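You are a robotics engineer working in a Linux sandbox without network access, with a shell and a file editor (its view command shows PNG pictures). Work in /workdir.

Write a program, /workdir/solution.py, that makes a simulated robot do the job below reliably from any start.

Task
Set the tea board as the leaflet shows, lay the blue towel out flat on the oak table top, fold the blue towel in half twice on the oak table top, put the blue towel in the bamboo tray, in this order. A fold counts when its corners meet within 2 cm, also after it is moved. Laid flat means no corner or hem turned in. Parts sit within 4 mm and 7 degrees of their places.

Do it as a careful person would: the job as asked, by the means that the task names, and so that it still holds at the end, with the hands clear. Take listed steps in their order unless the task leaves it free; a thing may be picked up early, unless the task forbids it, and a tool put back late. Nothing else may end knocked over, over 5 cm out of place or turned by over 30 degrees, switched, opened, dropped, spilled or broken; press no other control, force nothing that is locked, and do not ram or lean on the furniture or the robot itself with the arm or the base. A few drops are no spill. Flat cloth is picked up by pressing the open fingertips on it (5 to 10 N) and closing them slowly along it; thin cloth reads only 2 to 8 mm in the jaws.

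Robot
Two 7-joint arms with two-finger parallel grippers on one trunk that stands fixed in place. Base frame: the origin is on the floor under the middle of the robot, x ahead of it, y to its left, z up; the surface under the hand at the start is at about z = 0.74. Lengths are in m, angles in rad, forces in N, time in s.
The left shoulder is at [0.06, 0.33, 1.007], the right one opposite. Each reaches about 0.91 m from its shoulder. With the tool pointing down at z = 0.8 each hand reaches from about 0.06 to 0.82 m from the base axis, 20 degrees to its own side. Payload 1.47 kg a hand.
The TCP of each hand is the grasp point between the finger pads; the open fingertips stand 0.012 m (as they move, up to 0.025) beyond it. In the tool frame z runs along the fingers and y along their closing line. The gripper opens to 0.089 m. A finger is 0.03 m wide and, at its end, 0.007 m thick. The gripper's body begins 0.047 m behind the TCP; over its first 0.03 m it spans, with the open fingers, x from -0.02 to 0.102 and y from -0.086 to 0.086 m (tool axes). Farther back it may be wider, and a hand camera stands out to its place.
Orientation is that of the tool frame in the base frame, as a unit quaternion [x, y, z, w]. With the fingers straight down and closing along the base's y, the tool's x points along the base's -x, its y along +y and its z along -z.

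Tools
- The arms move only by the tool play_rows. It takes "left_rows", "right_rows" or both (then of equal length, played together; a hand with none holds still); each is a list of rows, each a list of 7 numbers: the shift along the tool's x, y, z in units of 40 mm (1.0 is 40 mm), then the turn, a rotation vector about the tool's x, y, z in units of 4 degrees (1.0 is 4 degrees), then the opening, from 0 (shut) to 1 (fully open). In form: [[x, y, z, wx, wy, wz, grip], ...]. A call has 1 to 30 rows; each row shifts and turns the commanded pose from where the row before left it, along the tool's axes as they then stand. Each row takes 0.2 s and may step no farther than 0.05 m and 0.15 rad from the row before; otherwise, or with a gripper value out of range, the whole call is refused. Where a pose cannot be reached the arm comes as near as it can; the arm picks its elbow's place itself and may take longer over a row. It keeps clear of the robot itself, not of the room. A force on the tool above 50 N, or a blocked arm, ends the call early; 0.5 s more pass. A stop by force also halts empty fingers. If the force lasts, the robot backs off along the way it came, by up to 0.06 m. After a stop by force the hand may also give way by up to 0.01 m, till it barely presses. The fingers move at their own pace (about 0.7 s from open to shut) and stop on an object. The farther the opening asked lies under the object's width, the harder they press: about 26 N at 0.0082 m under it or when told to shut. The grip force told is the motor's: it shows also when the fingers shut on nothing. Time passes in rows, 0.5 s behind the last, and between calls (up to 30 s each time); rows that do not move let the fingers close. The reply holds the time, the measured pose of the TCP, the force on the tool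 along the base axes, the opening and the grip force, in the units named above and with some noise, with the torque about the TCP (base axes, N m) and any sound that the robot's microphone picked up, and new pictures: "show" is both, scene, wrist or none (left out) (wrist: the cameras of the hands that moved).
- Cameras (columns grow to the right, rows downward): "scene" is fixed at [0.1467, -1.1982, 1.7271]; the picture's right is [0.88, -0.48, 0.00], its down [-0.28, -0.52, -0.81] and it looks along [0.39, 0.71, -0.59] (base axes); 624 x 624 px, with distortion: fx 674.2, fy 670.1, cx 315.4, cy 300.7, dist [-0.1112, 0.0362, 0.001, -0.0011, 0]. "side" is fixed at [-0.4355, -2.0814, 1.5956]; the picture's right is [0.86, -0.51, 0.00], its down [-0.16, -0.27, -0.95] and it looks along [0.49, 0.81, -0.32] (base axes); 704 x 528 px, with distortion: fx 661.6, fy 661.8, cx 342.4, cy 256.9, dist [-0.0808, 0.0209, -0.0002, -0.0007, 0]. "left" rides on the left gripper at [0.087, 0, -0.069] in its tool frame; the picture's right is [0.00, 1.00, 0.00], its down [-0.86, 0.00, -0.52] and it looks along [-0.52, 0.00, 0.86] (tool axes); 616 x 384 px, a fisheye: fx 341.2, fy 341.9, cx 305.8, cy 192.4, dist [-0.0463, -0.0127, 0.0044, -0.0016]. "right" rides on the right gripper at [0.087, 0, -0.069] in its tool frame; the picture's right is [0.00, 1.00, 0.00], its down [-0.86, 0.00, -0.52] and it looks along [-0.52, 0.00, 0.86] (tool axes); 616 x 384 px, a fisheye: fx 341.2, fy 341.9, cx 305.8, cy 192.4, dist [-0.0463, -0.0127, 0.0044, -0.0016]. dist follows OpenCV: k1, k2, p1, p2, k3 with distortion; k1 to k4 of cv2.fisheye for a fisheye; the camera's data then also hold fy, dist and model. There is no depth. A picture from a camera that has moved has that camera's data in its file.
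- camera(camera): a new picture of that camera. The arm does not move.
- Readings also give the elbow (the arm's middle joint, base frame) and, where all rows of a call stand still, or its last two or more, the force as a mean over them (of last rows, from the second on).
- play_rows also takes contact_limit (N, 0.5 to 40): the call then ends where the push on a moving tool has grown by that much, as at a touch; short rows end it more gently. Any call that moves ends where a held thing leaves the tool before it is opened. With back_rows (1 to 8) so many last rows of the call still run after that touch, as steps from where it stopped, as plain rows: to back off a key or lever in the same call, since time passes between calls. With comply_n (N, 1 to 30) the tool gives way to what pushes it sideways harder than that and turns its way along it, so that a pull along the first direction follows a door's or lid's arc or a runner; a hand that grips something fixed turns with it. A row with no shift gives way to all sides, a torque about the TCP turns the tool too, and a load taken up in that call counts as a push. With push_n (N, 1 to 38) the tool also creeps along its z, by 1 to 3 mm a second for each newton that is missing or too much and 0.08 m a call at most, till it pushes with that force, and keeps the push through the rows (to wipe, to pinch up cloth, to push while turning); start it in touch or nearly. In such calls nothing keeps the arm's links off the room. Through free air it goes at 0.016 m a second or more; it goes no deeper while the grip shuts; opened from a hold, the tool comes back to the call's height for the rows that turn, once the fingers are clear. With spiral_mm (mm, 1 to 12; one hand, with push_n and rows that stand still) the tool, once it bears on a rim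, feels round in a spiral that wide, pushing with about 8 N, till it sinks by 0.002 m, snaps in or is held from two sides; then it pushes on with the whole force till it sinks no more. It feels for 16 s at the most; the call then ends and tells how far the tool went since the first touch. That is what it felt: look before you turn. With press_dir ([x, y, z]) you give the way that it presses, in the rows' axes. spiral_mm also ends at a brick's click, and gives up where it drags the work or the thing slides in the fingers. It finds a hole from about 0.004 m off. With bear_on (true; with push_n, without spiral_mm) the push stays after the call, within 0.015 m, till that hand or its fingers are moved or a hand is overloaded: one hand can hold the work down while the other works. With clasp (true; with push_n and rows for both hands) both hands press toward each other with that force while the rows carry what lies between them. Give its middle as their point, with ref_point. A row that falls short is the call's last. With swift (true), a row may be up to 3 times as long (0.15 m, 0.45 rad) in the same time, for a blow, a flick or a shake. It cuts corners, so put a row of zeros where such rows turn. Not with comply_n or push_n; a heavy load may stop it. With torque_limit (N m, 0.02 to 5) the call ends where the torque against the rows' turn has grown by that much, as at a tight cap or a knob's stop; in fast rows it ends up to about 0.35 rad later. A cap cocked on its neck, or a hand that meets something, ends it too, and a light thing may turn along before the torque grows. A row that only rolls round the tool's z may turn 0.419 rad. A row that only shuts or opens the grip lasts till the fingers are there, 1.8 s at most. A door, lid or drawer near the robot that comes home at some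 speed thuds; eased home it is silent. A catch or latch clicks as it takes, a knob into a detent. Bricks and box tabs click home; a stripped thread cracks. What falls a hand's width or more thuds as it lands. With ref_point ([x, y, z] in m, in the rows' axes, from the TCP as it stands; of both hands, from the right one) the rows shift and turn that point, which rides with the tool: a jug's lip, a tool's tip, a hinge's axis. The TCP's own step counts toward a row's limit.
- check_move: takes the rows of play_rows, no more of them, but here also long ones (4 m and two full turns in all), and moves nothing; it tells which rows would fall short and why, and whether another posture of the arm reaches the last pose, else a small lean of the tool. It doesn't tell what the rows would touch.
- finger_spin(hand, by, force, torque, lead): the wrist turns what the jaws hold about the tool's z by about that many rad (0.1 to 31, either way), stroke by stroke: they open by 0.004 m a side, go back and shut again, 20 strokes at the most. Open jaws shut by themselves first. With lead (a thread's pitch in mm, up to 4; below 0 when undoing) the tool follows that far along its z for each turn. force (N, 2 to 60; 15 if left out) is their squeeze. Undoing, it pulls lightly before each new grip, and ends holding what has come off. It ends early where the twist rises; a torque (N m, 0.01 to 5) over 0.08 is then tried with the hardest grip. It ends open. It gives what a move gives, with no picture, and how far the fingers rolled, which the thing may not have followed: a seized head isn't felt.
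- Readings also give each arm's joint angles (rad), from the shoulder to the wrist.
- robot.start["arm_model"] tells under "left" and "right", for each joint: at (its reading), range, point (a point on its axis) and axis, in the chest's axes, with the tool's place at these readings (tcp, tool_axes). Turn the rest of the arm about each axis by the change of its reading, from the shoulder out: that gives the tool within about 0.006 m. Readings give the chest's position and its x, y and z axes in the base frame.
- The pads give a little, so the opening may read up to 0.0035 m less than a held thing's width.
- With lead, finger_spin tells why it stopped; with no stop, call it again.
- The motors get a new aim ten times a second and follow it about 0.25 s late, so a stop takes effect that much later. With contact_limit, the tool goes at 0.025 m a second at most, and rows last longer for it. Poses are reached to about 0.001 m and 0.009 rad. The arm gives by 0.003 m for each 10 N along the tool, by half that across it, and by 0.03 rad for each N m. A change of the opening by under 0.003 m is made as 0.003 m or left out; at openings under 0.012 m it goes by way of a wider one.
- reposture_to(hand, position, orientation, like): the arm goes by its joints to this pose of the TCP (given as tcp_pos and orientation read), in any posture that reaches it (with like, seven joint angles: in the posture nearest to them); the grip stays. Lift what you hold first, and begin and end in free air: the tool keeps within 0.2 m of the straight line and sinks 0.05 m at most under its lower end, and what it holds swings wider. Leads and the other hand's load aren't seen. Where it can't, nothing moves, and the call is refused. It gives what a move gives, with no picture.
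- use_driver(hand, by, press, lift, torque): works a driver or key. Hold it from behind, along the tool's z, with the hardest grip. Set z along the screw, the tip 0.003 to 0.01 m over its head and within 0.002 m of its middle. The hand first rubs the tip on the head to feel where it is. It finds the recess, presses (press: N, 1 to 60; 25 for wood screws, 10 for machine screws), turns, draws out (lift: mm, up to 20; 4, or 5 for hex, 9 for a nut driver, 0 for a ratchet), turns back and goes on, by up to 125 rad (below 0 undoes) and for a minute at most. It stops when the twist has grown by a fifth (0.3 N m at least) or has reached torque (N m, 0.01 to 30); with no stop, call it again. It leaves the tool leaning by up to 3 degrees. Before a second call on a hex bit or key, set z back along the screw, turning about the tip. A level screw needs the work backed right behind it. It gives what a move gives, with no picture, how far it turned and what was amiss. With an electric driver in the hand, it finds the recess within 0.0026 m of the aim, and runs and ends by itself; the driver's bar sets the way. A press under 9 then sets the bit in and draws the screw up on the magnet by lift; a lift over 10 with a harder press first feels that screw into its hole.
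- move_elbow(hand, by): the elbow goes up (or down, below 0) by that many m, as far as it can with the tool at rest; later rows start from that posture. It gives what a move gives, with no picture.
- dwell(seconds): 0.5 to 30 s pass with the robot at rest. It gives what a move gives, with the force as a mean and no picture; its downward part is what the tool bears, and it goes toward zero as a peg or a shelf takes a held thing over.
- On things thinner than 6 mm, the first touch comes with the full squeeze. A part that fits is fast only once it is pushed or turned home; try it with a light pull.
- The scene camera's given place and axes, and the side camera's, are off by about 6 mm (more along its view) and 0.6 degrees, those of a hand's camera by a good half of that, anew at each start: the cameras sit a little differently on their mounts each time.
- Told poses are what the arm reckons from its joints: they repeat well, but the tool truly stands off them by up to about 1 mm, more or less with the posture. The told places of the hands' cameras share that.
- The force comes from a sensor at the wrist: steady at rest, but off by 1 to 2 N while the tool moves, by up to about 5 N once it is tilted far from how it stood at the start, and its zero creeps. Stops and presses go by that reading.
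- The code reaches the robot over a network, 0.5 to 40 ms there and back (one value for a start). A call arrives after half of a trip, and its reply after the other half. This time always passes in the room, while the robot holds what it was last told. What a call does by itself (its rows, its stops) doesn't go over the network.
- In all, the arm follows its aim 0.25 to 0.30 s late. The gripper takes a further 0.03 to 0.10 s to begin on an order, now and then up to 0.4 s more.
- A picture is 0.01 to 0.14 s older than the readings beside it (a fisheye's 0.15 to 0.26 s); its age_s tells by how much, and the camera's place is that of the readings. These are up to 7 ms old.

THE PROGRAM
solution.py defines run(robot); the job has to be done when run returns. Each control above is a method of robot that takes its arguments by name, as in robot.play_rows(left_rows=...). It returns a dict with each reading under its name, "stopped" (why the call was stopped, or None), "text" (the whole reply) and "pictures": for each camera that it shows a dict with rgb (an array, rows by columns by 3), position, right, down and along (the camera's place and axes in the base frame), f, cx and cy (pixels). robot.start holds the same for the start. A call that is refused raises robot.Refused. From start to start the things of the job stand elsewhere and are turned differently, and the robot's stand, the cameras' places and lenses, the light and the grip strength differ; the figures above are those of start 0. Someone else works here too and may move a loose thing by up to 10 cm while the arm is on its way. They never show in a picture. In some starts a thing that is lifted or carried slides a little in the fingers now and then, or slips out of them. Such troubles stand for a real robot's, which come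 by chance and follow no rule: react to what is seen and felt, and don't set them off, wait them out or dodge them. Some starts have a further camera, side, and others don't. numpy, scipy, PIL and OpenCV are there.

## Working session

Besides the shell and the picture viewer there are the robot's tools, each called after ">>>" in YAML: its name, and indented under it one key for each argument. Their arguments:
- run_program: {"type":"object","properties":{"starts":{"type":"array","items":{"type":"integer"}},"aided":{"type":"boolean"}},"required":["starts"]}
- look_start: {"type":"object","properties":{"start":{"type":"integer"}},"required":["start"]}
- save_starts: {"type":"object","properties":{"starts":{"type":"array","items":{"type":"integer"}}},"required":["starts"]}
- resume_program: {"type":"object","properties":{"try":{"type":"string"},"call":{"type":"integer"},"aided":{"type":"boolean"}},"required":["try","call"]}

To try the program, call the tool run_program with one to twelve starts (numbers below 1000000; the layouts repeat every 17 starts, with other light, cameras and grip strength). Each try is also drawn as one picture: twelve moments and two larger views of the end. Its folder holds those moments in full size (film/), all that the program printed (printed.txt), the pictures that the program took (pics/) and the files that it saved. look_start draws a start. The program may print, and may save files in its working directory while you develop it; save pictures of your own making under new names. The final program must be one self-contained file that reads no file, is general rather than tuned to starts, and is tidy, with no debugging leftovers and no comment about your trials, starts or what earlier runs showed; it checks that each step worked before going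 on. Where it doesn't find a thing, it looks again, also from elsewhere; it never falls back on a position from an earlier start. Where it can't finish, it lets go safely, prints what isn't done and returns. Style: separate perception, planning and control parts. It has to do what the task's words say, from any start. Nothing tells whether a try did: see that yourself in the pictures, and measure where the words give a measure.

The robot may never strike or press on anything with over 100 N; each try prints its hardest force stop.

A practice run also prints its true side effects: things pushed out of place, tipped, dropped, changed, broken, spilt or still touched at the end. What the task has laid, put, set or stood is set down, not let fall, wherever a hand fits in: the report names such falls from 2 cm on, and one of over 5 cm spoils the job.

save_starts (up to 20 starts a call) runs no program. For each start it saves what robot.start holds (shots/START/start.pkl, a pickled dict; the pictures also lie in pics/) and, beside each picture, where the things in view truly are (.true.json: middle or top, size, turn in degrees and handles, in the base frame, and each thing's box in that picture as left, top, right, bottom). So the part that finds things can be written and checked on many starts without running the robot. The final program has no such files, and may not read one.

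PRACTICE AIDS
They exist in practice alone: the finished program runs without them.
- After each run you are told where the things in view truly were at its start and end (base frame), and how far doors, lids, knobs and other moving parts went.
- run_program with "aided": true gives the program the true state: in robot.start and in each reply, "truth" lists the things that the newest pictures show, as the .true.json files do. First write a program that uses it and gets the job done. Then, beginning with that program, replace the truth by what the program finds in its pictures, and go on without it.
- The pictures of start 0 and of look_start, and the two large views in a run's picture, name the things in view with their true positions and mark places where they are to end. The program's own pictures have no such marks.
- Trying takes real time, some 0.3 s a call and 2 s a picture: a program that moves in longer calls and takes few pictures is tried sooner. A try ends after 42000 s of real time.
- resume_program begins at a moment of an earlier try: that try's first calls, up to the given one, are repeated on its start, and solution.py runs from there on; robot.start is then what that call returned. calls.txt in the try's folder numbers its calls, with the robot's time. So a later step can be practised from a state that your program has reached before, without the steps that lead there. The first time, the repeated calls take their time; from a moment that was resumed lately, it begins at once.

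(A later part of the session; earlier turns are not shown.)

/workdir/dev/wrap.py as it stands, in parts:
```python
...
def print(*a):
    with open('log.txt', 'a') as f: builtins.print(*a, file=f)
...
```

```bash
cd /workdir; cat dev/exp6.py; cat parts/75_cloth_hands.py
```

```text
STARTS5 = [0, 2, 4, 5, 8, 11, 12, 13, 1, 7, 14, 15]
class Exp:
    def __init__(s, robot):
        s.spy = Spy(robot); s.st = Station(s.spy); s.spy.station = s.st; s.spy.cloth = False; s.A = s.st.arms
        s.H = ClothHands(s.st); s.z = 0.74; s.k = STARTS5.index(START) if START in STARTS5 else 0
        T = robot.start['truth']; get = lambda n: [t for t in T if t['name'] == n]
        cx, cy, _ = get('oak table top')[0]['top']; s.tray = np.array([cx - .185, cy + .35])
        pts = [at(s.tray + np.array([a, b]), 0.762) for a in np.linspace(-.1025, .1025, 42) for b in np.linspace(-.1025, .1025, 42) if max(abs(a), abs(b)) > .094]
        pts = [np.array(pts)]
        for t in T:
            if t['name'] in ('tea cup', 'clay teapot', 'tea infuser', 'teapot lid'): pts.append(at(t['centre'][:2] + spokes(16) * t['size'][1] / 2, t['foot_top_z'][1]))
            if t['name'] == 'tea board': pts.append(board_points(Board(at(t['centre'][:2], 0.74), math.radians(t['yaw']))))
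        s.clutter = np.vstack(pts)
        free = (abs(MAP_GRID[..., 0] - cx) < .32) & (abs(MAP_GRID[..., 1] - cy) < .505) & (np.max(abs(MAP_GRID - s.tray), -1) > .1025) & ~((MAP_GRID[..., 0] > cx + .1) & (MAP_GRID[..., 1] < cy + .04))
        free[map_cells(s.clutter)] = False
        s.room = (ndimage.distance_transform_edt(free) - ndimage.distance_transform_edt(~free)) * MAP_STEP
        s.middle = np.array(s.spy.towel()['centre'][:2])
    def look(s, tag):
        s.st.travel('left', Pose(np.array([0.36, max(0.45, s.middle[1] + 0.33), 1.0]), allowed_yaw('left', np.array([0.36, 0.5]), s.A.pose('left').yaw)), ceiling=0.15)
        b = angle_of(s.middle - SHOULDER['right'][:2])
        for _ in range(2):
            pose = looking_at(at(s.middle - 0.07 * heading(b), s.z), 0.45, b - math.pi, 0.6)
            v = s.st.look_from('right', pose, MAX_OPENING, ceiling=0.15)
            c = Cloth(v, s.z, s.middle); s.middle = c.middle
            if c.whole: break
        t = s.spy.towel(); s.C = np.array(t['own_corners'])
        print(tag, v.path if hasattr(v, 'path') else len(_glob.glob('pics/*.meta')), 'call', s.spy.n, 't %.0f' % s.spy.last['time'], 'open', t['lies_open'], 'top', t['top_z'], 'area %.4f' % c.area, c.whole, s.C.tolist())
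        return c, t
    def exposed(s, c):
        out = {}
        for i, p in enumerate(s.C):
            d = np.linalg.norm(c.outline - p[:2], axis=1); j = int(np.argmin(d)); n = len(d)
            if d[j] > 0.016 or p[2] > 0.755: continue
            ang = lambda j: math.acos(np.clip(unit(c.outline[(j + 12) % n] - c.outline[j % n]) @ unit(c.outline[(j - 12) % n] - c.outline[j % n]), -1, 1))
            j = min(range(j - 8, j + 9), key=ang) % n
            a, b = unit(c.outline[(j + 14) % n] - c.outline[j]), unit(c.outline[(j - 14) % n] - c.outline[j])
            if ang(j) < 2.1 and a @ left_of(b) < 0: out[i] = (j, Hold(p[:2], angle_of(a + b), 0.034))
        return out
    def edge_hold(s, c, j, shift=np.zeros(2)):
        n = len(c.outline)
        return Hold(c.outline[j % n] + shift, angle_of(left_of(c.outline[(j + 8) % n] - c.outline[(j - 8) % n])), 0.028)
    def now(s): return {h: s.A.pose(h).yaw for h in SHOULDER}
    def lay(s, lay, span):
        ways = {h: [at(lay.middle - back * heading(lay.way) + (span / 2 if h == 'left' else -span / 2) * lay.across(), s.z + up) for back, up in lay.track()] for h in s.H.hands}
        ok = s.H.carry(ways, s.H.yaws(), rest=1)
        print('  laid', ok, [s.A.opening(h) for h in s.H.hands], 'clear %.3f' % lay.clearance, lay.middle, round(math.degrees(lay.way)))
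        s.H.let_go(); s.middle = lay.middle - heading(lay.way) * lay.length / 2
    def kite(s, hold, c):
        best = None
        for hand in SHOULDER:
            lay = plan_lay(s.room, [hand], 0.0, 0.37, [(w, 0.0) for w in np.radians(np.arange(0, 360, 10))])
            turn = wrap(lay.way + math.pi - hold.inward + [0, 0, math.pi, math.pi / 2][s.k % 4] * 1.0)
              for op in (0.046, 0.036):
                h = replace(hold, opening=op, depth=min(hold.depth, op - 0.006))
                yaws, merit = plan_pinches({hand: h}, t, {hand: lay.middle}, s.z, s.clutter, s.now())
                merit += min(lay.clearance, 0.03) * 0.3 + op * 0.3
                if yaws and (best is None or merit > best[0]): best = (merit, hand, h, yaws, t, lay)
        merit, hand, h, yaws, turn, lay = best
        if hand == 'left': s.st.park('right')
        ok = s.H.pinch({hand: h}, yaws); print('  kite', hand, 'merit %.3f' % merit, ok, s.A.opening(hand))
        if not ok: return s.H.let_go()
        start = lay.middle - lay.track()[0][0] * heading(lay.way)
        s.H.carry({hand: [at(h.point, s.z + 0.05), at(c.middle, s.z + 0.28), at(start, s.z + 0.41)]}, s.H.yaws(turn), rest=1)
        s.lay(lay, 0.0)
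    def pair(s, a, b, c, most=0.38, guess=0.245):
        best = None
        for r, l in ((a, b), (b, a)):
            across = unit(l.point - r.point)
            if across[1] < -0.3: continue
            side = math.copysign(1, (heading(a.inward) + heading(b.inward)) @ left_of(across))   # +1: cloth toward the robot
            ways = [(w + f, -0.01 * abs(w) + (0.015 if (f == 0) == (side > 0) else 0)) for f in (0, math.pi) for w in np.radians(np.arange(-30, 31, 5))]
            lay = plan_lay(s.room, ['left', 'right'], guess + 0.025, SIDE if guess < 0.3 else 0.22, ways)
            turn = wrap(angle_of(lay.across()) - angle_of(across))
            ends = {'left': lay.middle + guess / 2 * lay.across(), 'right': lay.middle - guess / 2 * lay.across()}
            holds = {'right': r, 'left': l}
            yaws, merit = plan_pinches(holds, turn, ends, s.z, s.clutter, s.now())
            merit += 0.01 * across[1]
            if yaws and (best is None or merit > best[0]): best = (merit, holds, yaws, turn, lay)
        if best is None: return s.kite(a, c)
        merit, holds, yaws, turn, lay = best
        ok = s.H.pinch(holds, yaws); print('  pair merit %.3f' % merit, ok, [s.A.opening(h) for h in holds], 'turn', round(math.degrees(turn)))
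        if not ok: return s.H.let_go()
        tips = {h: s.H.tips(h) for h in holds}; mid = (tips['left'] + tips['right'])[:2] / 2; half = (tips['left'] - tips['right'])[:2] / 2
        start = lay.middle - lay.track()[0][0] * heading(lay.way); d0 = 2 * norm(half)
        stops = [(mid, 0.05, 0)] + [(mid + (start - mid) * t, 0.2 + 0.13 * min(1, 2 * t), t) for t in (0.0, 0.25, 0.5, 0.75, 1.0)]
        ways = {h: [at(m + sg * turned(half, turn * t) * 0.98, s.z + up) for m, up, t in stops] for h, sg in (('left', 1), ('right', -1))}
        s.H.carry({h: w[:2] for h, w in ways.items()}, s.H.yaws())
        ok = s.H.carry({h: w[1:] for h, w in ways.items()}, s.H.yaws(turn), rest=1)
        span = s.H.stretch(most)
        print('  lifted', ok, 'from %.3f to %.3f' % (d0, span), s.A.reading['stopped'] is not None, s.A.force('left'), s.A.force('right'), [s.A.opening(h) for h in holds])
        s.lay(lay, span - 0.006)
    def spread(s):
        for cycle in range(7):
            if time.time() - T0 > 2100 and s.spy.towel()["lies_open"] < 0.9: return s.look("timeout") and None
            c, t = s.look('cycle %d' % cycle); E = s.exposed(c); C = s.C[:, :2]
            sides = [norm(C[i] - C[(i + 1) % 4]) for i in range(4)]; diag = min(norm(C[0] - C[2]), norm(C[1] - C[3]))
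            print('  exposed', list(E), np.round(sides, 3), round(diag, 3))
            if len(E) == 4 and t['lies_open'] > 0.93 and diag > 0.34: return c
            adj = [(i, (i + 1) % 4) for i in range(4) if i in E and (i + 1) % 4 in E and sides[i] > 0.14]
            if adj:
                i, j = max(adj, key=lambda p: sides[p[0]] + 0.08 * abs(unit(C[p[0]] - C[p[1]])[1]))
                s.pair(E[i][1], E[j][1], c, most=0.28)
            elif (0 in E and 2 in E and norm(C[0] - C[2]) > .15) or (1 in E and 3 in E and norm(C[1] - C[3]) > .22):
                i = 0 if 0 in E and 2 in E else 1; opts = []
                for a, b in ((i, i + 2), (i + 2, i)):
                    j, n = E[a][0], len(c.outline)
                    for sg in (-1, 1):
                        d0 = unit(c.outline[(j + sg * 16) % n] - c.outline[(j + sg * 3) % n]); m = 16
                        while m < 120 and unit(c.outline[(j + sg * (m + 10)) % n] - c.outline[(j + sg * m) % n]) @ d0 > 0.92: m += 2
                        opts.append((m, j + sg * (m - 4), b))
                m, j, b = max(opts); print('  hem length', m * 0.002)
                s.pair(E[b][1], s.edge_hold(c, j), c, guess=math.hypot(SIDE, SIDE - m * 0.002) - 0.02)
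            elif E: s.kite(max((h for _, h in E.values()), key=lambda h: norm(h.point - c.middle)), c)
            else: s.kite(s.edge_hold(c, int(np.argmax(np.linalg.norm(c.outline - c.middle, axis=1)))), c)
    def fold(s, holds, targets, over, lean, up):
        ends = {h: targets[h] for h in holds}
        yaws, merit = plan_pinches(holds, 0.0, ends, s.z, s.clutter, s.now())
        if 'right' not in holds: s.st.park('right')
        ok = s.H.pinch(holds, yaws); print('  fold pinch %.3f' % merit, ok, [s.A.opening(h) for h in holds], 'over', over, 'lean', lean, 'up', up)
        ways, leans = {}, {}
        for h, hold in holds.items():
            a = s.H.tips(h)[:2]; d = heading(hold.inward); b = targets[h] + over * d
            prof = ((0.04, 0.03), (0.2, 0.085), (0.4, 0.115), (0.6, 0.11), (0.85, 0.06), (1.0, up))
            ways[h] = [at(a + t * (b - a), s.z + hh) for t, hh in prof]; leans[h] = [-d * lean * t for t, _ in prof]
        ok = s.H.carry(ways, s.H.yaws(), speed=0.12, leans=leans, rest=1)
        s.st.view(s.H.hands[0]); print('  before release', ok, [s.H.tips(h) for h in holds], s.spy.towel()['own_corners'])
        s.H.let_go(0.04)
    def folds(s):
        k = s.k; C = s.C[:, :2].copy()
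        axis = np.array([1.0, 0.0]) if k % 3 else np.array([0.0, -1.0])
        i = max(range(4), key=lambda i: (C[i] + C[(i + 1) % 4]) @ axis)
        P, Q, R, S = (C[(i + n) % 4] for n in range(4))       # P->S, Q->R
        def two(P, Q, R, S, inset=0.014):
            u, w = unit(Q - P) * inset, unit(R - S) * inset
            a, b = (Hold(P + u, angle_of(S - P), 0.028), S + w), (Hold(Q - u, angle_of(R - Q), 0.028), R - w)
            if (a[0].point - b[0].point) @ [0.3, 1.0] > 0: a, b = b, a
            return {'right': a[0], 'left': b[0]}, {'right': a[1], 'left': b[1]}
        s.fold(*two(P, Q, R, S), over=[0.0, -0.01][k % 2], lean=[0.0, 0.5][(k // 2) % 2], up=[0.012, 0.022][(k // 4) % 2])
        c, t = s.look('fold1'); C = s.C[:, :2]
        print('  MISS1', [np.round(1000 * turned(C[(i + a) % 4] - C[(i + b) % 4], -angle_of(S - P))) for a, b in ((0, 3), (1, 2))])
        box = cv2.boxPoints(cv2.minAreaRect((c.outline * 1000).astype(np.float32))) / 1000.0
        axis = np.array([0.0, -1.0]) if k % 3 else np.array([1.0, 0.0])
        j = max(range(4), key=lambda i: (box[i] + box[(i + 1) % 4]) @ axis); P, Q, R, S = (box[(j + n) % 4].astype(float) for n in range(4))
        if k % 3 == 0: holds, targets = two(P, Q, R, S, 0.01)
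        else: holds, targets = {'right': Hold((P + Q) / 2, angle_of(S - P), [0.028, 0.04][k % 3 - 1], 0.055)}, {'right': (R + S) / 2}
        d2 = unit(S - P)
        s.fold(holds, targets, over=0.0, lean=[0.0, 0.5][(k // 2) % 2], up=0.02)
        c, t = s.look('fold2'); C = s.C[:, :2]
        print('  MISS2', np.round(1000 * turned(C - C.mean(0), -angle_of(d2))).tolist())
        box = (cv2.boxPoints(cv2.minAreaRect((c.outline * 1000).astype(np.float32))) / 1000.0).astype(float); m = box.mean(0)
        mids = (box + np.roll(box, 1, 0)) / 2
        kind = k % 4
        if kind == 0: p = max(mids, key=lambda p: p @ d2)
        elif kind == 1: p = min(mids, key=lambda p: p @ d2)
        elif kind == 2: p = min(box, key=lambda p: norm(p - C.mean(0)))
        else: p = max(box, key=lambda p: norm(p - C.mean(0)))
        hold = Hold(p, angle_of(m - p), 0.035 if kind < 2 else 0.045, 0.06)
        way = round((hold.inward + math.pi) / (math.pi / 2)) * math.pi / 2 if kind < 2 else round((hold.inward + math.pi * 0.75) / (math.pi / 2)) * math.pi / 2 + math.pi / 4
        turn = wrap(way + math.pi - hold.inward); L = 2 * norm(p - m) - 0.02
        end = s.tray + heading(way) * (L / 2 - 0.005)
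        yaws, merit = plan_pinches({'left': hold}, turn, {'left': s.tray}, s.z, s.clutter, s.now())
        s.st.park('right')
        ok = s.H.pinch({'left': hold}, yaws); print('  carry pinch', kind, '%.3f' % merit, ok, s.A.opening('left'))
        s.H.carry({'left': [at(p + 0.1 * (m - p), s.z + 0.04), at(m, s.z + L + 0.05), at(end - heading(way) * (L + 0.01), s.z + L + 0.05)]}, s.H.yaws(turn), speed=0.15, rest=1)
        s.st.view('left'); print('  hanging', s.A.opening('left'), s.spy.towel()['own_corners'] if s.spy.towel() else None)
        s.H.carry({'left': [at(end - heading(way) * (L - 0.02), s.z + L + 0.01), at(end - heading(way) * 0.02, s.z + 0.04), at(end, s.z + 0.015)]}, s.H.yaws(), speed=0.12, rest=1)
        s.H.let_go(0.03)
        s.st.look_from('left', looking_at(at(s.tray, s.z), 0.3, math.pi, 0.4), MAX_OPENING)
        t = s.spy.towel(); C = np.array(t['own_corners'])[:, :2]
        print('END', t['lies_open'], t['top_z'], np.round(1000 * (C - C.mean(0))).tolist(), np.round(1000 * (t['centre'][:2] - s.tray)))

def study_corner(e, hand, i):
    v = e.st.view(hand); C = np.array(e.spy.towel()['own_corners'])
    c = C[i, :2]; g = plane_grid((-.05, -.05), (.05, .05), .001)
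    a, b = C[(i + 1) % 4, :2] - c, C[i - 1, :2] - c
    if e.spy.towel()['lies_open'] > 0.8: return c, angle_of(unit(a) + unit(b))
    t, seen = v.sample(at(c + g, 0.741))
    mk = (t[..., 2] < -0.25) & seen & (np.linalg.norm(g, axis=-1) < 0.04)
    return c, angle_of(g[mk].mean(0)) if mk.sum() > 100 else angle_of(a + b)
def study(e, rounds):
    rng = np.random.default_rng(START); A = e.A
    c, t = e.look('study'); E = e.exposed(c); C = e.C[:, :2]
    pairs = [(i, (i + 1) % 4) for i in range(4) if norm(C[i] - C[(i + 1) % 4]) > 0.19]
    def good(p):
        r, l = sorted(p, key=lambda i: C[i][1])
        return (r in E) + (l in E) + abs(unit(C[r] - C[l])[1]) + 10 * min(0.04, e.room[map_cells(C[r])], e.room[map_cells(C[l])]) - 5 * max(0, norm(C[r] - SHOULDER['right'][:2]) - 0.68)
    r, l = sorted(max(pairs, key=good), key=lambda i: C[i][1]); idx = {'right': r, 'left': l}
    for h in idx:
        y = {'right': -1.5 * math.pi, 'left': 1.5 * math.pi}[h]
        e.st.travel(h, Pose(at(C[idx[h]], 0.85), allowed_yaw(h, C[idx[h]], y)), 0.07, ceiling=0.13)
    for n in range(rounds):
        if time.time() - T0 > 1700: break
        push, rows = [(5, 7), (7, 7), (10, 7), (7, 14), (7, 4)][rng.integers(5)]
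        poses, ops, info, outs = {}, {}, {}, {}
        for h, i in idx.items():
            cc, a = study_corner(e, h, i)
            for _ in range(12):
                style = ['ad', 'ph', 'ph'][rng.integers(3)]; depth = round(rng.uniform(0.018, 0.06) + 0.008 * (style == 'ad'), 3)
                gap = [0.012, 0.012, -0.012][rng.integers(3)] - (0.008 if style == 'ad' else 0); tilt = [0.0, 0.03, -0.04][rng.integers(3)] if gap > 0 else 0.0
                lat = round(rng.uniform(0.008, 0.025), 3); sg = rng.choice([-1, 1])
                op = depth + gap
                if op < 0.022: continue
                inw = a if style == 'ad' else a + sg * math.pi / 4
                p = cc + heading(inw) * (depth - op / 2) + (0 if style == 'ad' else lat * heading(a - sg * math.pi / 4))
                lo, hi = yaw_range(h, p); want = {'right': -1.5 * math.pi, 'left': 1.5 * math.pi}[h]
                yaw = min([y for y in wrap(inw + math.pi / 2, math.pi) + math.pi * np.arange(-3, 4) if lo <= y <= hi], key=lambda y: abs(y - want))
                q = Pose(at(p, 0.74), yaw, heading(inw) * tilt); q = q.shifted(-TIP * q.axes[:, 2])
                if hand_room(q, op, e.clutter) > 0.002:
                    poses[h], ops[h] = q, op; outs[h] = heading(a)
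                    info[h] = dict(hand=h, i=i, style=style, depth=depth, gap=gap, tilt=tilt, lat=lat, push=push, rows=rows, lies=e.spy.towel()['lies_open'], cz=e.spy.towel()['own_corners'][i][2]); break
        if not poses: continue
        A.move({h: [q.shifted(0.04 * UP), q.shifted(0.008 * UP)] for h, q in poses.items()}, openings=ops, speed=0.12)
        A.jaws(ops, rows=2, push_n=push)
        for h in poses: info[h]['z0'] = round(1000 * (A.pose(h).p[2] - 0.74 - finger_reach(ops[h])), 1); info[h]['f0'] = A.force(h)[2]
        A.jaws(dict.fromkeys(poses, 0.0), rows=rows, after=1, push_n=push)
        for h in poses: info[h]['z1'] = round(1000 * (A.pose(h).p[2] - 0.765), 1); info[h]['o1'] = A.opening(h); e.st.view(h); info[h]['pic'] = sorted(_glob.glob('pics/*.png'))[-1]
        A.move({h: [A.pose(h).shifted(at(-0.008 * outs[h], 0.035))] for h in poses}, speed=0.1, rest=1)
        for h in poses:
            e.st.view(h); info[h]['o2'] = A.opening(h)
            info[h]['rel'] = np.round(1000 * (np.array(e.spy.towel()['own_corners'][idx[h]]) - e.H.tips(h)) @ A.pose(h).axes).tolist()
            print('S', json.dumps(info[h]))
        A.move({h: [q.shifted(at(-0.008 * outs[h], 0.008))] for h, q in poses.items()}, speed=0.1)
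        A.jaws({h: max(ops[h], 0.05) for h in poses}, rows=1)
        A.move({h: [q.shifted(0.07 * UP)] for h, q in poses.items()}, speed=0.2)
def run(robot):
    e = Exp(robot)
    try:
        for hand in SHOULDER: e.A.reposture(hand, e.st.home(hand))
        for n in range(4):
            c, t = e.look('first'); C = e.C[:, :2]
            if t['lies_open'] > 0.6: break
            E = e.exposed(c)
            hs = [E[i][1] if i in E else Hold(C[i], angle_of(c.middle - C[i])) for i in (2, 3)]
            hs = [replace(h, depth=[0.055, 0.045, 0.065, 0.05][n], opening=[0.055, 0.045, 0.065, 0.05][n] + 0.002) for h in hs]
            e.pair(*hs, c, most=0.29, guess=0.26)
        study(e, 22)
    except Exception:
        print(traceback.format_exc()); builtins.print('FAILED')
    print('real', time.time() - T0)


# ---------------------------------------------------------------- control: hands on the towel

class ClothHands:
    """Pinches the towel with one hand or two, moves it by the fingertips and lets go of it."""

    EMPTY = 0.0007          # jaws that close to less than this hold nothing

    def __init__(self, station):
        self.station, self.arms = station, station.arms
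        self.hands = []

    def tips(self, hand):
        pose = self.arms.pose(hand)
        return pose.p + TIP * pose.axes[:, 2]

    def holding(self):
        return all(self.arms.opening(hand) > self.EMPTY for hand in self.hands)

    def pinch(self, holds, yaws):
        z, self.hands = self.station.z, list(holds)
        poses = {hand: hold.pose(yaws[hand], z) for hand, hold in holds.items()}
        for hand in sorted(poses, key=lambda hand: hand != "right"):
            if not self.station.travel(hand, poses[hand].shifted(0.07 * UP), holds[hand].opening, ceiling=0.15):
                return False
        if not (self.arms.move({hand: [pose.shifted(0.025 * UP)] for hand, pose in poses.items()}, speed=0.12)
                and self.arms.move({hand: [pose.shifted(0.008 * UP)] for hand, pose in poses.items()}, speed=0.05)):
            return False
        self.arms.jaws(dict.fromkeys(poses, 0.0), rows=7, before=1, after=1, push_n=7)
        return self.holding()

    def carry(self, ways, yaws, speed=0.2, leans=None, **options):
        """Takes the fingertips along ways, turning the hands evenly to the yaws."""
        paths = {}
        for hand, way in ways.items():
            first = self.arms.pose(hand).yaw
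            paths[hand] = [fingertips_at(hand, place, first + (yaws[hand] - first) * i / max(len(way) - 1, 1)
                                         if len(way) > 1 else yaws[hand], leans[hand][i] if leans else (0, 0))
                           for i, place in enumerate(way)]
        return self.arms.move(paths, speed=speed, **options) and self.holding()

    def yaws(self, turn=0.0):
        return {hand: self.arms.pose(hand).yaw + turn for hand in self.hands}

    def stretch(self, most):
        """Draws the hands apart until the cloth is taut; returns the distance between them then."""
        left, right = self.tips("left"), self.tips("right")
        more = (most - norm(left - right)) / 2
        if more > 0.002:
            apart = unit(left - right) * [1, 1, 0]
            self.carry({"left": [left + more * apart], "right": [right - more * apart]}, self.yaws(),
                       speed=0.012, contact_limit=2.5)
        return norm(self.tips("left") - self.tips("right"))

    def let_go(self, opening=0.046, away=(0.0, 0.0)):
        self.arms.jaws(dict.fromkeys(self.hands, opening), rows=2)
        poses = {hand: self.arms.pose(hand) for hand in self.hands}
        self.arms.move({hand: [pose.shifted(at(away, 0.02)), pose.shifted(at(away, 0.07))] for hand, pose in poses.items()},
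                       speed=0.15)
        self.hands = []
```

```bash
cd /workdir; cat > dev/ana13.py <<'E'
import json,glob,numpy as np
R=[]
for f in sorted(glob.glob('runs/013_*/log.txt')):
    for l in open(f):
        if l.startswith('S '):
            d=json.loads(l[2:]); d['run']=f.split('/')[1]; R.append(d)
print(len(R))
def tab(name,key,rs=R):
    print('--',name)
    g={}
    for r in rs: g.setdefault(key(r),[]).append(r)
    for k in sorted(g):
        v=g[k]; print('  ',k,len(v),'ok %.2f'%np.mean([r['o2']>=.0014 for r in v]),'any %.2f'%np.mean([r['o2']>=.0007 for r in v]),'o2 med %.4f'%np.median([r['o2'] for r in v]))
tab('run',lambda r:(r['run'],r['hand']))
tab('style',lambda r:r['style'])
tab('gap',lambda r:(r['style'],round(r['gap'],3)))
tab('depth',lambda r:(r['style'],round(r['depth']*100)))
tab('depth gap',lambda r:(r['gap']>0,round(r['depth']*100)))
tab('tilt',lambda r:(r['gap']>0,r['tilt']))
tab('push',lambda r:(r['push'],r['rows']))
tab('lat',lambda r:round(r['lat']*200)/200,[r for r in R if r['style']=='ph'])
E
python3 dev/ana13.py
```

```text
113
-- run
   ('013_start13', 'left') 7 ok 0.86 any 0.86 o2 med 0.0027
   ('013_start13', 'right') 7 ok 1.00 any 1.00 o2 med 0.0035
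   ('013_start22', 'left') 3 ok 0.67 any 0.67 o2 med 0.0020
   ('013_start22', 'right') 3 ok 0.67 any 0.67 o2 med 0.0017
   ('013_start30', 'left') 4 ok 1.00 any 1.00 o2 med 0.0023
   ('013_start30', 'right') 4 ok 0.50 any 0.50 o2 med 0.0011
   ('013_start39', 'left') 4 ok 0.75 any 0.75 o2 med 0.0019
   ('013_start39', 'right') 4 ok 1.00 any 1.00 o2 med 0.0026
   ('013_start47', 'left') 4 ok 0.50 any 0.50 o2 med 0.0012
   ('013_start47', 'right') 4 ok 1.00 any 1.00 o2 med 0.0026
   ('013_start5', 'left') 5 ok 0.80 any 0.80 o2 med 0.0028
   ('013_start5', 'right') 5 ok 0.80 any 0.80 o2 med 0.0024
   ('013_start56', 'left') 9 ok 0.89 any 0.89 o2 med 0.0023
   ('013_start56', 'right') 5 ok 1.00 any 1.00 o2 med 0.0023
   ('013_start64', 'left') 4 ok 0.25 any 0.25 o2 med 0.0000
   ('013_start64', 'right') 4 ok 1.00 any 1.00 o2 med 0.0031
   ('013_start73', 'left') 6 ok 1.00 any 1.00 o2 med 0.0030
   ('013_start73', 'right') 6 ok 0.67 any 0.67 o2 med 0.0022
   ('013_start90', 'left') 7 ok 1.00 any 1.00 o2 med 0.0024
   ('013_start90', 'right') 5 ok 1.00 any 1.00 o2 med 0.0032
   ('013_start98', 'left') 7 ok 0.57 any 0.57 o2 med 0.0019
   ('013_start98', 'right') 6 ok 1.00 any 1.00 o2 med 0.0030
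-- style
   ad 39 ok 0.82 any 0.82 o2 med 0.0024
   ph 74 ok 0.84 any 0.84 o2 med 0.0024
-- gap
   ('ad', -0.02) 8 ok 0.62 any 0.62 o2 med 0.0021
   ('ad', 0.004) 31 ok 0.87 any 0.87 o2 med 0.0027
   ('ph', -0.012) 15 ok 0.67 any 0.67 o2 med 0.0024
   ('ph', 0.012) 59 ok 0.88 any 0.88 o2 med 0.0024
-- depth
   ('ad', 3) 7 ok 0.86 any 0.86 o2 med 0.0026
   ('ad', 4) 9 ok 1.00 any 1.00 o2 med 0.0028
   ('ad', 5) 9 ok 0.67 any 0.67 o2 med 0.0020
   ('ad', 6) 11 ok 0.82 any 0.82 o2 med 0.0024
   ('ad', 7) 3 ok 0.67 any 0.67 o2 med 0.0032
   ('ph', 2) 8 ok 0.38 any 0.38 o2 med 0.0000
   ('ph', 3) 12 ok 1.00 any 1.00 o2 med 0.0024
   ('ph', 4) 22 ok 0.82 any 0.82 o2 med 0.0023
   ('ph', 5) 16 ok 0.94 any 0.94 o2 med 0.0027
   ('ph', 6) 16 ok 0.88 any 0.88 o2 med 0.0032
-- depth gap
   (False, 4) 7 ok 0.57 any 0.57 o2 med 0.0016
   (False, 5) 9 ok 0.67 any 0.67 o2 med 0.0024
   (False, 6) 7 ok 0.71 any 0.71 o2 med 0.0023
   (True, 2) 8 ok 0.38 any 0.38 o2 med 0.0000
   (True, 3) 19 ok 0.95 any 0.95 o2 med 0.0024
   (True, 4) 24 ok 0.96 any 0.96 o2 med 0.0027
   (True, 5) 16 ok 0.94 any 0.94 o2 med 0.0027
   (True, 6) 20 ok 0.90 any 0.90 o2 med 0.0032
   (True, 7) 3 ok 0.67 any 0.67 o2 med 0.0032
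-- tilt
   (False, 0.0) 23 ok 0.65 any 0.65 o2 med 0.0023
   (True, -0.04) 27 ok 0.78 any 0.78 o2 med 0.0026
   (True, 0.0) 30 ok 0.90 any 0.90 o2 med 0.0024
   (True, 0.03) 33 ok 0.94 any 0.94 o2 med 0.0027
-- push
   (5, 7) 21 ok 0.71 any 0.71 o2 med 0.0023
   (7, 4) 29 ok 0.86 any 0.86 o2 med 0.0027
   (7, 7) 28 ok 0.96 any 0.96 o2 med 0.0023
   (7, 14) 24 ok 0.79 any 0.79 o2 med 0.0025
   (10, 7) 11 ok 0.73 any 0.73 o2 med 0.0032
-- lat
   0.01 17 ok 0.71 any 0.71 o2 med 0.0023
   0.015 26 ok 0.92 any 0.92 o2 med 0.0024
   0.02 24 ok 0.88 any 0.88 o2 med 0.0027
   0.025 7 ok 0.71 any 0.71 o2 med 0.0023
```

```bash
cd /workdir; cat parts/00_head.py parts/10_geometry.py parts/20_view.py parts/24_table_sight.py parts/26_cloth_sight.py parts/40_plan.py parts/44_cloth_plan.py
```

```text
"""Set the tea board, then spread the towel, fold it twice and put it in the tray.

The file has four parts: geometry, perception (pictures -> places), planning
(places -> poses) and control (poses -> motion), followed by the job itself.
Lengths are in metres, angles in radians, places in the robot's base frame.
"""
import itertools
import math
from dataclasses import dataclass, field, replace

import cv2
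import numpy as np
from scipy import ndimage, optimize
from scipy.spatial.transform import Rotation


# ---------------------------------------------------------------- geometry

TOOL_DOWN = np.diag([-1.0, 1.0, -1.0])
CAMERA_IN_TOOL = np.array([0.087, 0.0, -0.069])
CAMERA_TILT = 0.543                 # between the hand camera's axis and the fingers
CAMERA_AXES = np.array([[0.0, 1.0, 0.0], [-math.cos(CAMERA_TILT), 0.0, -math.sin(CAMERA_TILT)],
                        [-math.sin(CAMERA_TILT), 0.0, math.cos(CAMERA_TILT)]])      # right, down, along
MAX_OPENING = 0.089
SHOULDER = {"left": np.array([0.06, 0.33, 1.007]), "right": np.array([0.06, -0.33, 1.007])}
OTHER = {"left": "right", "right": "left"}
UP = np.array([0.0, 0.0, 1.0])


def norm(v):
    return float(np.linalg.norm(v))


def unit(v):
    return np.asarray(v, float) / max(norm(v), 1e-9)


def heading(angle):
    return np.array([math.cos(angle), math.sin(angle)])


def angle_of(v):
    return math.atan2(v[1], v[0])


def left_of(v):
    return np.array([-v[1], v[0]])


def wrap(angle, period=2 * math.pi):
    return (angle + period / 2) % period - period / 2


def turned(points, angle):
    c, s = math.cos(angle), math.sin(angle)
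    return np.asarray(points, float) @ np.array([[c, s], [-s, c]])


def at(xy, z):
    """Points of the plane, lifted to the height z."""
    xy = np.asarray(xy, float)[..., :2]
    return np.concatenate([xy, np.broadcast_to(z, xy.shape[:-1])[..., None]], -1)


@dataclass
class Pose:
    """A tool pose. With no lean the fingers point down; yaw is not wrapped.

    At yaw 0 the jaws close along y and the camera is on the robot's side.
    lean is the way that the fingers swing out, its length the angle.
    """
    p: np.ndarray
    yaw: float
    lean: np.ndarray = field(default_factory=lambda: np.zeros(2))

    @property
    def axes(self):
        swing = Rotation.from_rotvec([self.lean[1], -self.lean[0], 0.0])
        return (swing * Rotation.from_euler("z", self.yaw)).as_matrix() @ TOOL_DOWN

    @staticmethod
    def from_axes(p, axes, yaw_near):
        lean = unit(axes[:2, 2]) * math.acos(np.clip(-axes[2, 2], -1, 1))
        twist = Pose(p, 0.0, lean).axes.T @ axes
        yaw = -math.atan2(twist[1, 0], twist[0, 0])
        return Pose(np.array(p, float), yaw_near + wrap(yaw - yaw_near), lean)

    def toward(self, other, t):
        return Pose(self.p + t * (other.p - self.p), self.yaw + t * (other.yaw - self.yaw),
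                    self.lean + t * (other.lean - self.lean))

    def at_height(self, z):
        return replace(self, p=at(self.p, z))

    def shifted(self, by):
        return replace(self, p=self.p + by)


def finger_reach(opening):
    """How far the fingertips stand beyond the TCP; they swing out as they close."""
    return float(np.interp(opening, [0.0, 0.03, 0.05, 0.07, MAX_OPENING], [0.025, 0.0248, 0.0228, 0.0185, 0.012]))


# ---------------------------------------------------------------- perception: pictures

class View:
    """One picture of a hand camera, with its lens model and colours relative to the oak."""

    def __init__(self, picture, pose, opening, mount):
        self.told_axes, self.told_place = CAMERA_AXES @ pose.axes.T, pose.p + pose.axes @ CAMERA_IN_TOOL
        self.focal = np.array([picture["f"], picture.get("fy", picture["f"])])
        self.middle = np.array([picture["cx"], picture["cy"]])
        self.lens = np.array(picture["dist"], float)
        self.remount(mount)
        self.rgb = np.asarray(picture["rgb"], np.float32)
        self.clear = self._clear_of_fingers(opening)
        logs = np.log(cv2.GaussianBlur(self.rgb, (0, 0), 0.6) + 6)
        tones = np.dstack([logs[..., 1], logs[..., 0] - logs[..., 1], logs[..., 1] - logs[..., 2]])
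        self.tones = (tones - self._oak_tone(tones)).astype(np.float32)

    def remount(self, mount):
        """Corrects the told place by a shift and a turn along the camera's own axes."""
        self.place = self.told_place + mount[:3] @ self.told_axes
        self.axes = Rotation.from_rotvec(mount[3:]).as_matrix() @ self.told_axes

    def project(self, points):
        return self._through_lens((np.asarray(points, float) - self.place) @ self.axes.T)

    def sample(self, points, image=None):
        """The tones (lightness, red over green, green over blue) at points, and which are in view."""
        pixels = self.project(points).astype(np.float32)
        shape = pixels.shape[:-1]
        grid = pixels.reshape(-1, shape[-1] if shape else 1, 2)
        image = self.tones if image is None else image
        values = cv2.remap(image, grid, None, cv2.INTER_LINEAR, borderMode=cv2.BORDER_REPLICATE)
        seen = cv2.remap(self.clear, grid, None, cv2.INTER_NEAREST)
        return values.reshape(shape + image.shape[2:]), seen.reshape(shape) > 0

    def slide_to(self, points, z):
        """Moves points along their lines of sight to the height z."""
        rays = np.asarray(points, float) - self.place
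        return self.place + rays * ((z - self.place[2]) / rays[..., 2])[..., None]

    def _through_lens(self, q):
        r = np.maximum(np.hypot(q[..., 0], q[..., 1]), 1e-9)
        angle = np.minimum(np.arctan2(r, q[..., 2]), 1.4)
        bent = angle * np.polyval([*self.lens[3::-1], 1.0], angle * angle)
        return q[..., :2] * (bent / r)[..., None] * self.focal + self.middle

    def _clear_of_fingers(self, opening):
        height, width = self.rgb.shape[:2]
        clear = np.zeros((height, width), np.uint8)
        clear[2:-2, 2:-2] = 1
        rows, columns = np.mgrid[:height, :width]
        clear[np.hypot(columns - self.middle[0], rows - self.middle[1]) > 335] = 0
        tip = finger_reach(opening)
        for side in (-1, 1):
            for thick, low, high in ((0.009, tip + 0.002, tip - 0.03), (0.013, tip - 0.012, tip - 0.04),
                                     (0.03, tip - 0.032, tip - 0.07)):
                corners = np.array(list(itertools.product(
                    (-0.017, 0.018), side * (opening / 2 + np.array([-0.002, thick])), (low, high))))
                pixels = self._through_lens((corners - CAMERA_IN_TOOL) @ CAMERA_AXES.T)
                cv2.fillConvexPoly(clear, cv2.convexHull(np.round(pixels).astype(np.int32)), 0)
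        return clear

    def _oak_tone(self, tones):
        """The commonest strongly yellow-brown tone of the picture."""
        usable = tones[self.clear > 0][::7]
        warm = usable[(usable[:, 1] + usable[:, 2] > 0.3) & (usable[:, 2] > 0.5 * usable[:, 1])
                      & (usable[:, 1] > 0)]
        warm = warm if len(warm) > 100 else usable
        warm = warm[warm[:, 0] >= np.percentile(warm[:, 0], 30)]
        return np.median(warm[warm[:, 2] >= np.percentile(warm[:, 2], 30)], axis=0)


# ---------------------------------------------------------------- perception: the table

MAP_LOW, MAP_HIGH, MAP_STEP = (0.1, -0.8), (1.05, 0.8), 0.005
MAP_GRID = plane_grid(MAP_LOW, MAP_HIGH, MAP_STEP)


def map_cells(points):
    cells = np.round((np.asarray(points)[..., :2] - MAP_LOW) / MAP_STEP).astype(int)
    return tuple(np.moveaxis(np.clip(cells, 0, np.array(MAP_GRID.shape[:2]) - 1), -1, 0))


def biggest_patch(mask):
    labels, count = ndimage.label(mask)
    return labels == 1 + np.argmax(np.bincount(labels.ravel())[1:]) if count else mask


class TableMap:
    """Where bare table top has been seen, and where something else."""

    def __init__(self):
        self.top = np.zeros(MAP_GRID.shape[:2], bool)
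        self.seen = np.zeros_like(self.top)

    def add(self, view, z):
        tones, seen = view.sample(at(MAP_GRID, z))
        seen &= np.linalg.norm(MAP_GRID - view.place[:2], axis=-1) < 1.3 * (view.place[2] - z)
        self.top |= biggest_patch(ndimage.binary_opening((is_oak(tones) > 0.5) & seen, np.ones((3, 3))))
        self.seen |= seen

    def add_under(self, points):
        """Counts in the table under something that stands on it."""
        covered = np.zeros_like(self.top)
        covered[map_cells(points)] = True
        self.top |= ndimage.binary_dilation(covered, np.ones((5, 5)))

    def surface(self):
        """The table top with the gaps closed that things on it leave."""
        padded = np.pad(biggest_patch(self.top), 12)
        closed = ndimage.binary_closing(padded, np.ones((21, 21)))
        return ndimage.binary_fill_holes(closed)[12:-12, 12:-12]

    def backdrop(self, z):
        """Points of what leans at the far side of the table: the leaflet, or the wall."""
        surface, points = self.surface(), []
        rises = np.arange(0.0, 0.28, 0.015)
        for j in range(0, surface.shape[1], 2):
            on = np.flatnonzero(surface[:, j])
            if len(on) < 30:
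                continue
            ends = np.flatnonzero(~surface[:, j] & self.seen[:, j] & (np.arange(len(surface)) > on[29]))
            if len(ends):
                points.append(at(MAP_GRID[ends[0], j] + rises[:, None] * [0.48, 0.0], z + rises))
        return np.vstack(points) if points else np.zeros((0, 3))


def towel_points(views, z):
    """Points over the towel, as high as a crumpled one may stand."""
    blue, bare = np.zeros(MAP_GRID.shape[:2], bool), np.zeros(MAP_GRID.shape[:2], bool)
    for view in views:
        tones, seen = view.sample(at(MAP_GRID, z + 0.01))
        blue |= seen & (is_blue(tones) > 0.5)
        bare |= seen & (is_oak(tones) > 0.5)
    cloth = ndimage.binary_closing(blue & ~bare, np.ones((3, 3)))
    cloth = biggest_patch(ndimage.binary_opening(cloth, np.ones((3, 3))))
    heights = np.minimum(0.06, 0.01 + 2.0 * MAP_STEP * ndimage.distance_transform_edt(cloth))
    return at(MAP_GRID[cloth], z + heights[cloth])



# ---------------------------------------------------------------- perception: the towel

SIDE = 0.295


class Cloth:
    """The towel as one picture shows it, mapped onto the plane of the table."""

    STEP = 0.0015

    def __init__(self, view, z, near):
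        self.low = np.asarray(near[:2]) - 0.36
        self.grid = plane_grid(self.low, self.low + 0.72, self.STEP)
        self.tones, seen = view.sample(at(self.grid, z + 0.002))
        blue = ndimage.binary_opening(seen & (self.tones[..., 2] < -0.6), np.ones((2, 2)))
        pale = seen & (self.tones[..., 2] < -0.22) & (ndimage.distance_transform_edt(~blue) * self.STEP < 0.014)
        self.mask = ndimage.binary_fill_holes(biggest_patch(ndimage.binary_opening(pale, np.ones((3, 3)))))
        self.area = self.mask.sum() * self.STEP ** 2
        self.whole = self.area > 0.005 and bool(seen[ndimage.binary_dilation(self.mask, np.ones((5, 5)))].all())
        self.middle = self.grid[self.mask].mean(0) if self.area else np.asarray(near[:2])
        self.outline = self._outline() if self.area else np.zeros((0, 2))

    def at(self, image, points):
        cells = (np.asarray(points) - self.low) / self.STEP
        return ndimage.map_coordinates(image, np.moveaxis(cells, -1, 0), order=1, mode="nearest")

    def _outline(self):
        """Points 2 mm apart round the cloth, counterclockwise."""
        line = max(cv2.findContours(self.mask.astype(np.uint8), cv2.RETR_EXTERNAL, cv2.CHAIN_APPROX_NONE)[0], key=len)
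        line = ndimage.gaussian_filter1d(self.low + line[:, 0, ::-1] * self.STEP, 1.0, axis=0, mode="wrap")
        line = np.vstack([line, line[:1]])
        run = np.append(0, np.cumsum(np.linalg.norm(np.diff(line, axis=0), axis=1)))
        marks = np.arange(0, run[-1], 0.002)
        return np.stack([np.interp(marks, run, line[:, k]) for k in (0, 1)], -1)

# ---------------------------------------------------------------- planning: room for the hand

def body_points(thing):
    """Points on a part's outside."""
    kind, rim = thing.kind, spokes(20)
    if kind is POT:
        line = np.vstack([SPOUT_LINE + [0.004, 0.003], (HANDLE_LINE + [0.004, 0.003]) * [-1, 1]])
        levels = ((0.035, 0.012), (0.043, 0.025), (0.041, 0.042), (0.032, 0.064), (0.015, 0.064))
        extra = [at(line[:, :1] * heading(thing.spout), line[:, 1])]
    elif kind is LID:
        levels, extra = ((0.029, 0.009), (0.018, 0.015), (0.007, 0.032)), []
    else:
        levels = [(kind.radius, kind.height * share) for share in (0.4, 0.7, 1.0)] + [(0.012, kind.height)]
        extra = []
    return thing.foot + np.vstack([at(rim * radius, z) for radius, z in levels] + extra)


def board_points(board):
    local = plane_grid(-BOARD_SIZE / 2, BOARD_SIZE / 2 + 0.001, 0.01295).reshape(-1, 2)
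    rings = [board.point(seat + spokes(20) * outer, RING_TOP) for seat, _, outer in RINGS]
    return np.vstack([board.point(local)] + rings)


def hand_boxes(opening):
    """The hand as boxes (low and high corner) in the tool's frame, for its side toward +y."""
    tip, half = finger_reach(opening), opening / 2
    return np.array([[[-0.015, half, tip - 0.014], [0.015, half + 0.007, tip]],
                     [[-0.015, half, tip - 0.036], [0.015, half + 0.011, tip - 0.014]],
                     [[-0.018, half, -0.047], [0.018, half + 0.03, tip - 0.036]],
                     [[-0.02, 0.0, -0.08], [0.04, max(0.06, half + 0.042), -0.047]],
                     [[0.04, 0.0, -0.12], [0.112, 0.027, -0.047]],
                     [[-0.07, 0.0, -0.26], [0.06, 0.06, -0.08]]])


def hand_room(pose, opening, clutter):
    """The least distance between the hand and any of the points."""
    local = (clutter[np.linalg.norm(clutter[:, :2] - pose.p[:2], axis=1) < 0.22] - pose.p) @ pose.axes
    local[:, 1] = abs(local[:, 1])
    boxes = hand_boxes(opening)
    outside = np.maximum(boxes[:, 0] - local[:, None], local[:, None] - boxes[:, 1])
    gaps = np.linalg.norm(np.maximum(outside, 0), axis=-1) + np.minimum(outside.max(-1), 0)
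    return float(gaps.min(initial=0.1))


def yaw_range(hand, place):
    """The yaws that the last joint allows with some to spare, over a place."""
    bearing = angle_of(place[:2] - SHOULDER[hand][:2])
    return (bearing - 6.0, bearing - 0.2) if hand == "right" else (bearing + 0.2, bearing + 6.0)


def allowed_yaw(hand, place, wish):
    return float(np.clip(wish, *yaw_range(hand, place)))


def easy_posture(hand, pose):
    """Rough joint angles for a pose, with the elbow up and no joint near its end."""
    bearing, stretch = angle_of(pose.p[:2] - SHOULDER[hand][:2]), arm_stretch(hand, pose)
    mirror = 1 if hand == "right" else -1
    return [mirror * bearing, 3.6 * stretch - 1.5, 0.0, 3.6 - 3.7 * stretch, 0.0, 1.2,
            float(np.clip(mirror * (bearing - pose.yaw) - math.pi, -2.9, 2.9))]


def arm_stretch(hand, pose):
    """How far the wrist is from the shoulder; the arm is straight at about 0.65."""
    along = pose.axes[:, 2]
    flange = pose.p - 0.247 * along - SHOULDER[hand]
    return norm(flange - 0.076 * unit(flange - (flange @ along) * along))


def looking_at(target, distance, yaw, tilt=CAMERA_TILT):
    """The pose from which the camera has the target in its middle; with the full tilt, from above."""
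    pose = Pose(np.zeros(3), yaw, -heading(yaw) * tilt)
    return replace(pose, p=target - pose.axes @ (distance * CAMERA_AXES[2] + CAMERA_IN_TOOL))


# ---------------------------------------------------------------- planning: moving a part

def approach_opening(kind):
    return min(MAX_OPENING, kind.grip_width + (0.02 if kind is LID else 0.012))


def holding(kind, foot, yaw):
    return Pose(foot + UP * (kind.grip_height + finger_reach(kind.grip_width)), yaw)


def plan_grip(hand, thing, seat, spout, clutter, yaw_now):
    """The yaws at which to take a part and to set it on its seat."""
    kind, opening = thing.kind, approach_opening(thing.kind)

    def options(foot, yaws):
        low, high = yaw_range(hand, foot)
        return [(yaw, min(0.012, hand_room(holding(kind, foot, yaw), opening, clutter)))
                for yaw in yaws if low <= yaw <= high]

    if kind is POT:
        askew = np.radians([0, -12, 12, -24, 24, -36, 36])
        yaws = (np.arange(-3, 4)[:, None] * math.pi + askew).ravel()
        pairs = [(a, b) for a in options(thing.foot, wrap(thing.spout) + yaws) for b in options(seat, wrap(spout) + yaws)
                 if abs(wrap((b[0] - a[0]) - (spout - thing.spout))) < 0.01]
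    else:
        yaws = np.radians(np.arange(-400, 401, 10))
        pairs = itertools.product(options(thing.foot, yaws), options(seat, yaws))

    def merit(pair):
        (take, room), (put, room_after) = pair
        askew = abs(wrap(take - thing.spout, math.pi)) if kind is POT else 0.0
        return (2000 * min(room, room_after) + 500 * (room + room_after) - 20 * askew
                - abs(put - take) - 0.7 * abs(take - yaw_now))

    (take, _), (put, _) = max(pairs, key=merit)
    return take, put


def plan_carry(start, end, radius, clutter, surface):
    """A way for a part's foot that keeps low: over the table, and round things rather than over them."""
    def height(a, b):
        span = b[:2] - a[:2]
        share = np.clip((clutter[:, :2] - a[:2]) @ span / max(span @ span, 1e-9), 0, 1)
        near = np.linalg.norm(clutter[:, :2] - a[:2] - share[:, None] * span, axis=1) < radius
        return max(start[2], clutter[near, 2].max(initial=0.0)) + 0.011

    def cost(way):
        legs = list(zip(way, way[1:]))
        return sum(norm(b[:2] - a[:2]) * (0.012 + height(a, b) - start[2]) for a, b in legs) + 0.0005 * len(legs)

    inland = ndimage.binary_erosion(surface, np.ones((17, 17)))[::5, ::5]
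    stops = MAP_GRID[::5, ::5][inland]
    detour = np.linalg.norm(stops - start[:2], axis=1) + np.linalg.norm(stops - end[:2], axis=1)
    stops = stops[detour < norm(end[:2] - start[:2]) + 0.2]
    way = min([[start, end]] + [[start, at(stop, 0.0), end] for stop in stops], key=cost)
    heights = [height(a, b) for a, b in zip(way, way[1:])]
    heights[-1] = max(heights[-1], end[2])
    points = []
    for a, b, z in zip(way, way[1:], heights):
        points += [at(a, z), at(b, z)]
    return points


def keep_clear(poses, opening, clutter):
    """Raises the level legs of a way until the hand has room all along them."""
    for i, (a, b) in enumerate(zip(poses, poses[1:])):
        if norm((b.p - a.p)[:2]) < 0.01:
            continue
        for _ in range(8):
            if all(hand_room(a.toward(b, t), opening, clutter) > 0.004 for t in np.linspace(0, 1, 16)):
                break
            a, b = a.shifted(0.01 * UP), b.shifted(0.01 * UP)
        poses[i], poses[i + 1] = a, b
    return poses



# ---------------------------------------------------------------- planning: handling the towel

TIP = finger_reach(0.0)
EASY_STRETCH, FULL_STRETCH = 0.6, 0.635


@dataclass
class Hold:
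    """A pinch on the towel's edge: one fingertip lands on bare table, the other depth inside."""
    point: np.ndarray
    inward: float
    depth: float = 0.032
    opening: float = 0.046

    def pose(self, yaw, z):
        return Pose(at(self.point + heading(self.inward) * (self.depth - self.opening / 2), z + TIP), yaw)


@dataclass
class Lay:
    """The hands end at middle, having dragged the cloth along way; it trails length behind them."""
    middle: np.ndarray
    way: float
    length: float
    clearance: float = 0.0

    SLIDE = 0.08

    def track(self):
        """How far behind their last place the fingertips are, and how high."""
        first = self.length + self.SLIDE
        return ((first, self.length + 0.015), (first - 0.06, self.length - 0.015), (0.03, 0.03), (0.0, 0.006))

    def across(self):
        """From the right hand to the left one."""
        side = left_of(heading(self.way))
        return side if side[1] > 0 else -side


def fingertips_at(hand, place, yaw, lean=(0.0, 0.0)):
    """The pose with the shut fingertips at a place, leaning outward if the arm needs that."""
    outward = unit(place[:2] - SHOULDER[hand][:2])
    for angle in np.arange(0.0, 1.2, 0.05):
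        pose = Pose(place, yaw, np.asarray(lean) + outward * angle)
        pose = pose.shifted(-TIP * pose.axes[:, 2])
        if arm_stretch(hand, pose) < EASY_STRETCH + 0.03 * (place[2] < 0.8):
            break
    return pose


def hand_points(pose, opening):
    """Points all over a hand, as clutter for the other one."""
    shares = np.array(list(itertools.product((0, 0.5, 1), (0, 1), (0, 0.5, 1))))
    local = np.vstack([low + shares * (high - low) for low, high in hand_boxes(opening)])
    return pose.p + np.vstack([local, local * [1, -1, 1]]) @ pose.axes.T


def plan_lay(room, hands, span, length, ways):
    """Where to lay a hanging cloth. room is each map cell's distance from anything but bare table."""
    along = np.linspace(0, 1, 9)[:, None]
    waist, tail = (0.11, 0.03) if len(hands) == 1 else (span / 2, SIDE / 2 if span < 0.3 else 0.06)
    edge = np.array([[0.0, 0.0], [0.0, span / 2], [-0.65 * length if len(hands) == 1 else 0.0, waist],
                     [-length, tail], [-length, 0.0]])
    shape = np.vstack([a + along * (b - a) for a, b in zip(edge, edge[1:])])
    shape = np.vstack([shape, shape * [1, -1], shape * [1, 0]])
    slid = shape[shape[:, 0] < -0.9 * length] - [Lay.SLIDE, 0.0]
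    middles = MAP_GRID[::2, ::2][room[::2, ::2] > 0.015]
    best, best_merit = None, -np.inf
    for way, bonus in ways:
        lay = Lay(middles, way, length)
        points = middles[:, None] + turned(shape, way)
        clearance = np.minimum(room[map_cells(points)].min(1),
                               room[map_cells(middles[:, None] + turned(slid, way))].min(1) + 0.03)
        reach = np.zeros(len(middles))
        for side, hand in ((-1, "right"), (1, "left")):
            for back, half in ((0.0, span / 2), (length, tail)):
                if len(hands) == 2 or (hand in hands) == (back == 0):
                    place = middles + side * half * lay.across() - back * heading(way)
                    distance = np.linalg.norm(place - SHOULDER[hand][:2], axis=1)
                    reach = np.maximum(reach, np.maximum(distance, 0.9 - distance))
        merit = np.minimum(clearance, 0.05) + 2 * np.minimum(clearance - 0.02, 0) + bonus \
            - 0.03 * reach - np.maximum(reach - 0.66, 0)
        i = int(np.argmax(merit))
        if merit[i] > best_merit:
            best, best_merit = Lay(middles[i], way, length, clearance[i]), merit[i]
    return best


def plan_pinches(holds, turn, ends, z, clutter, yaws_now):
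    """Yaws for the hands' holds that still fit after turning by turn and going to the places
    ends, and how good they are; negative if they cannot be taken."""
    def options(hand):
        hold = holds[hand]
        (low, high), (low_after, high_after) = yaw_range(hand, hold.point), yaw_range(hand, ends[hand])
        yaws = wrap(hold.inward + math.pi / 2, math.pi) + math.pi * np.arange(-3, 4)
        return [yaw for yaw in yaws if low <= yaw <= high and low_after <= yaw + turn <= high_after]

    def merit(yaws):
        poses = {hand: holds[hand].pose(yaw, z) for hand, yaw in zip(holds, yaws)}
        rooms = [0.03]
        for hand, pose in poses.items():
            opening = holds[hand].opening
            rooms += [3 * hand_room(pose, opening, clutter), FULL_STRETCH - arm_stretch(hand, pose),
                      3 * hand_room(Pose(at(ends[hand], z + TIP), pose.yaw + turn), opening, clutter)]
            if len(poses) == 2:
                other = OTHER[hand]
                rooms.append(hand_room(pose, opening, hand_points(poses[other], holds[other].opening)) - 0.01)
        return min(rooms) - 0.0003 * sum(abs(pose.yaw - yaws_now[hand]) for hand, pose in poses.items())

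    yaws = max(itertools.product(*map(options, holds)), key=merit, default=None)
    return (dict(zip(holds, yaws)), merit(yaws)) if yaws else (None, -1.0)
```

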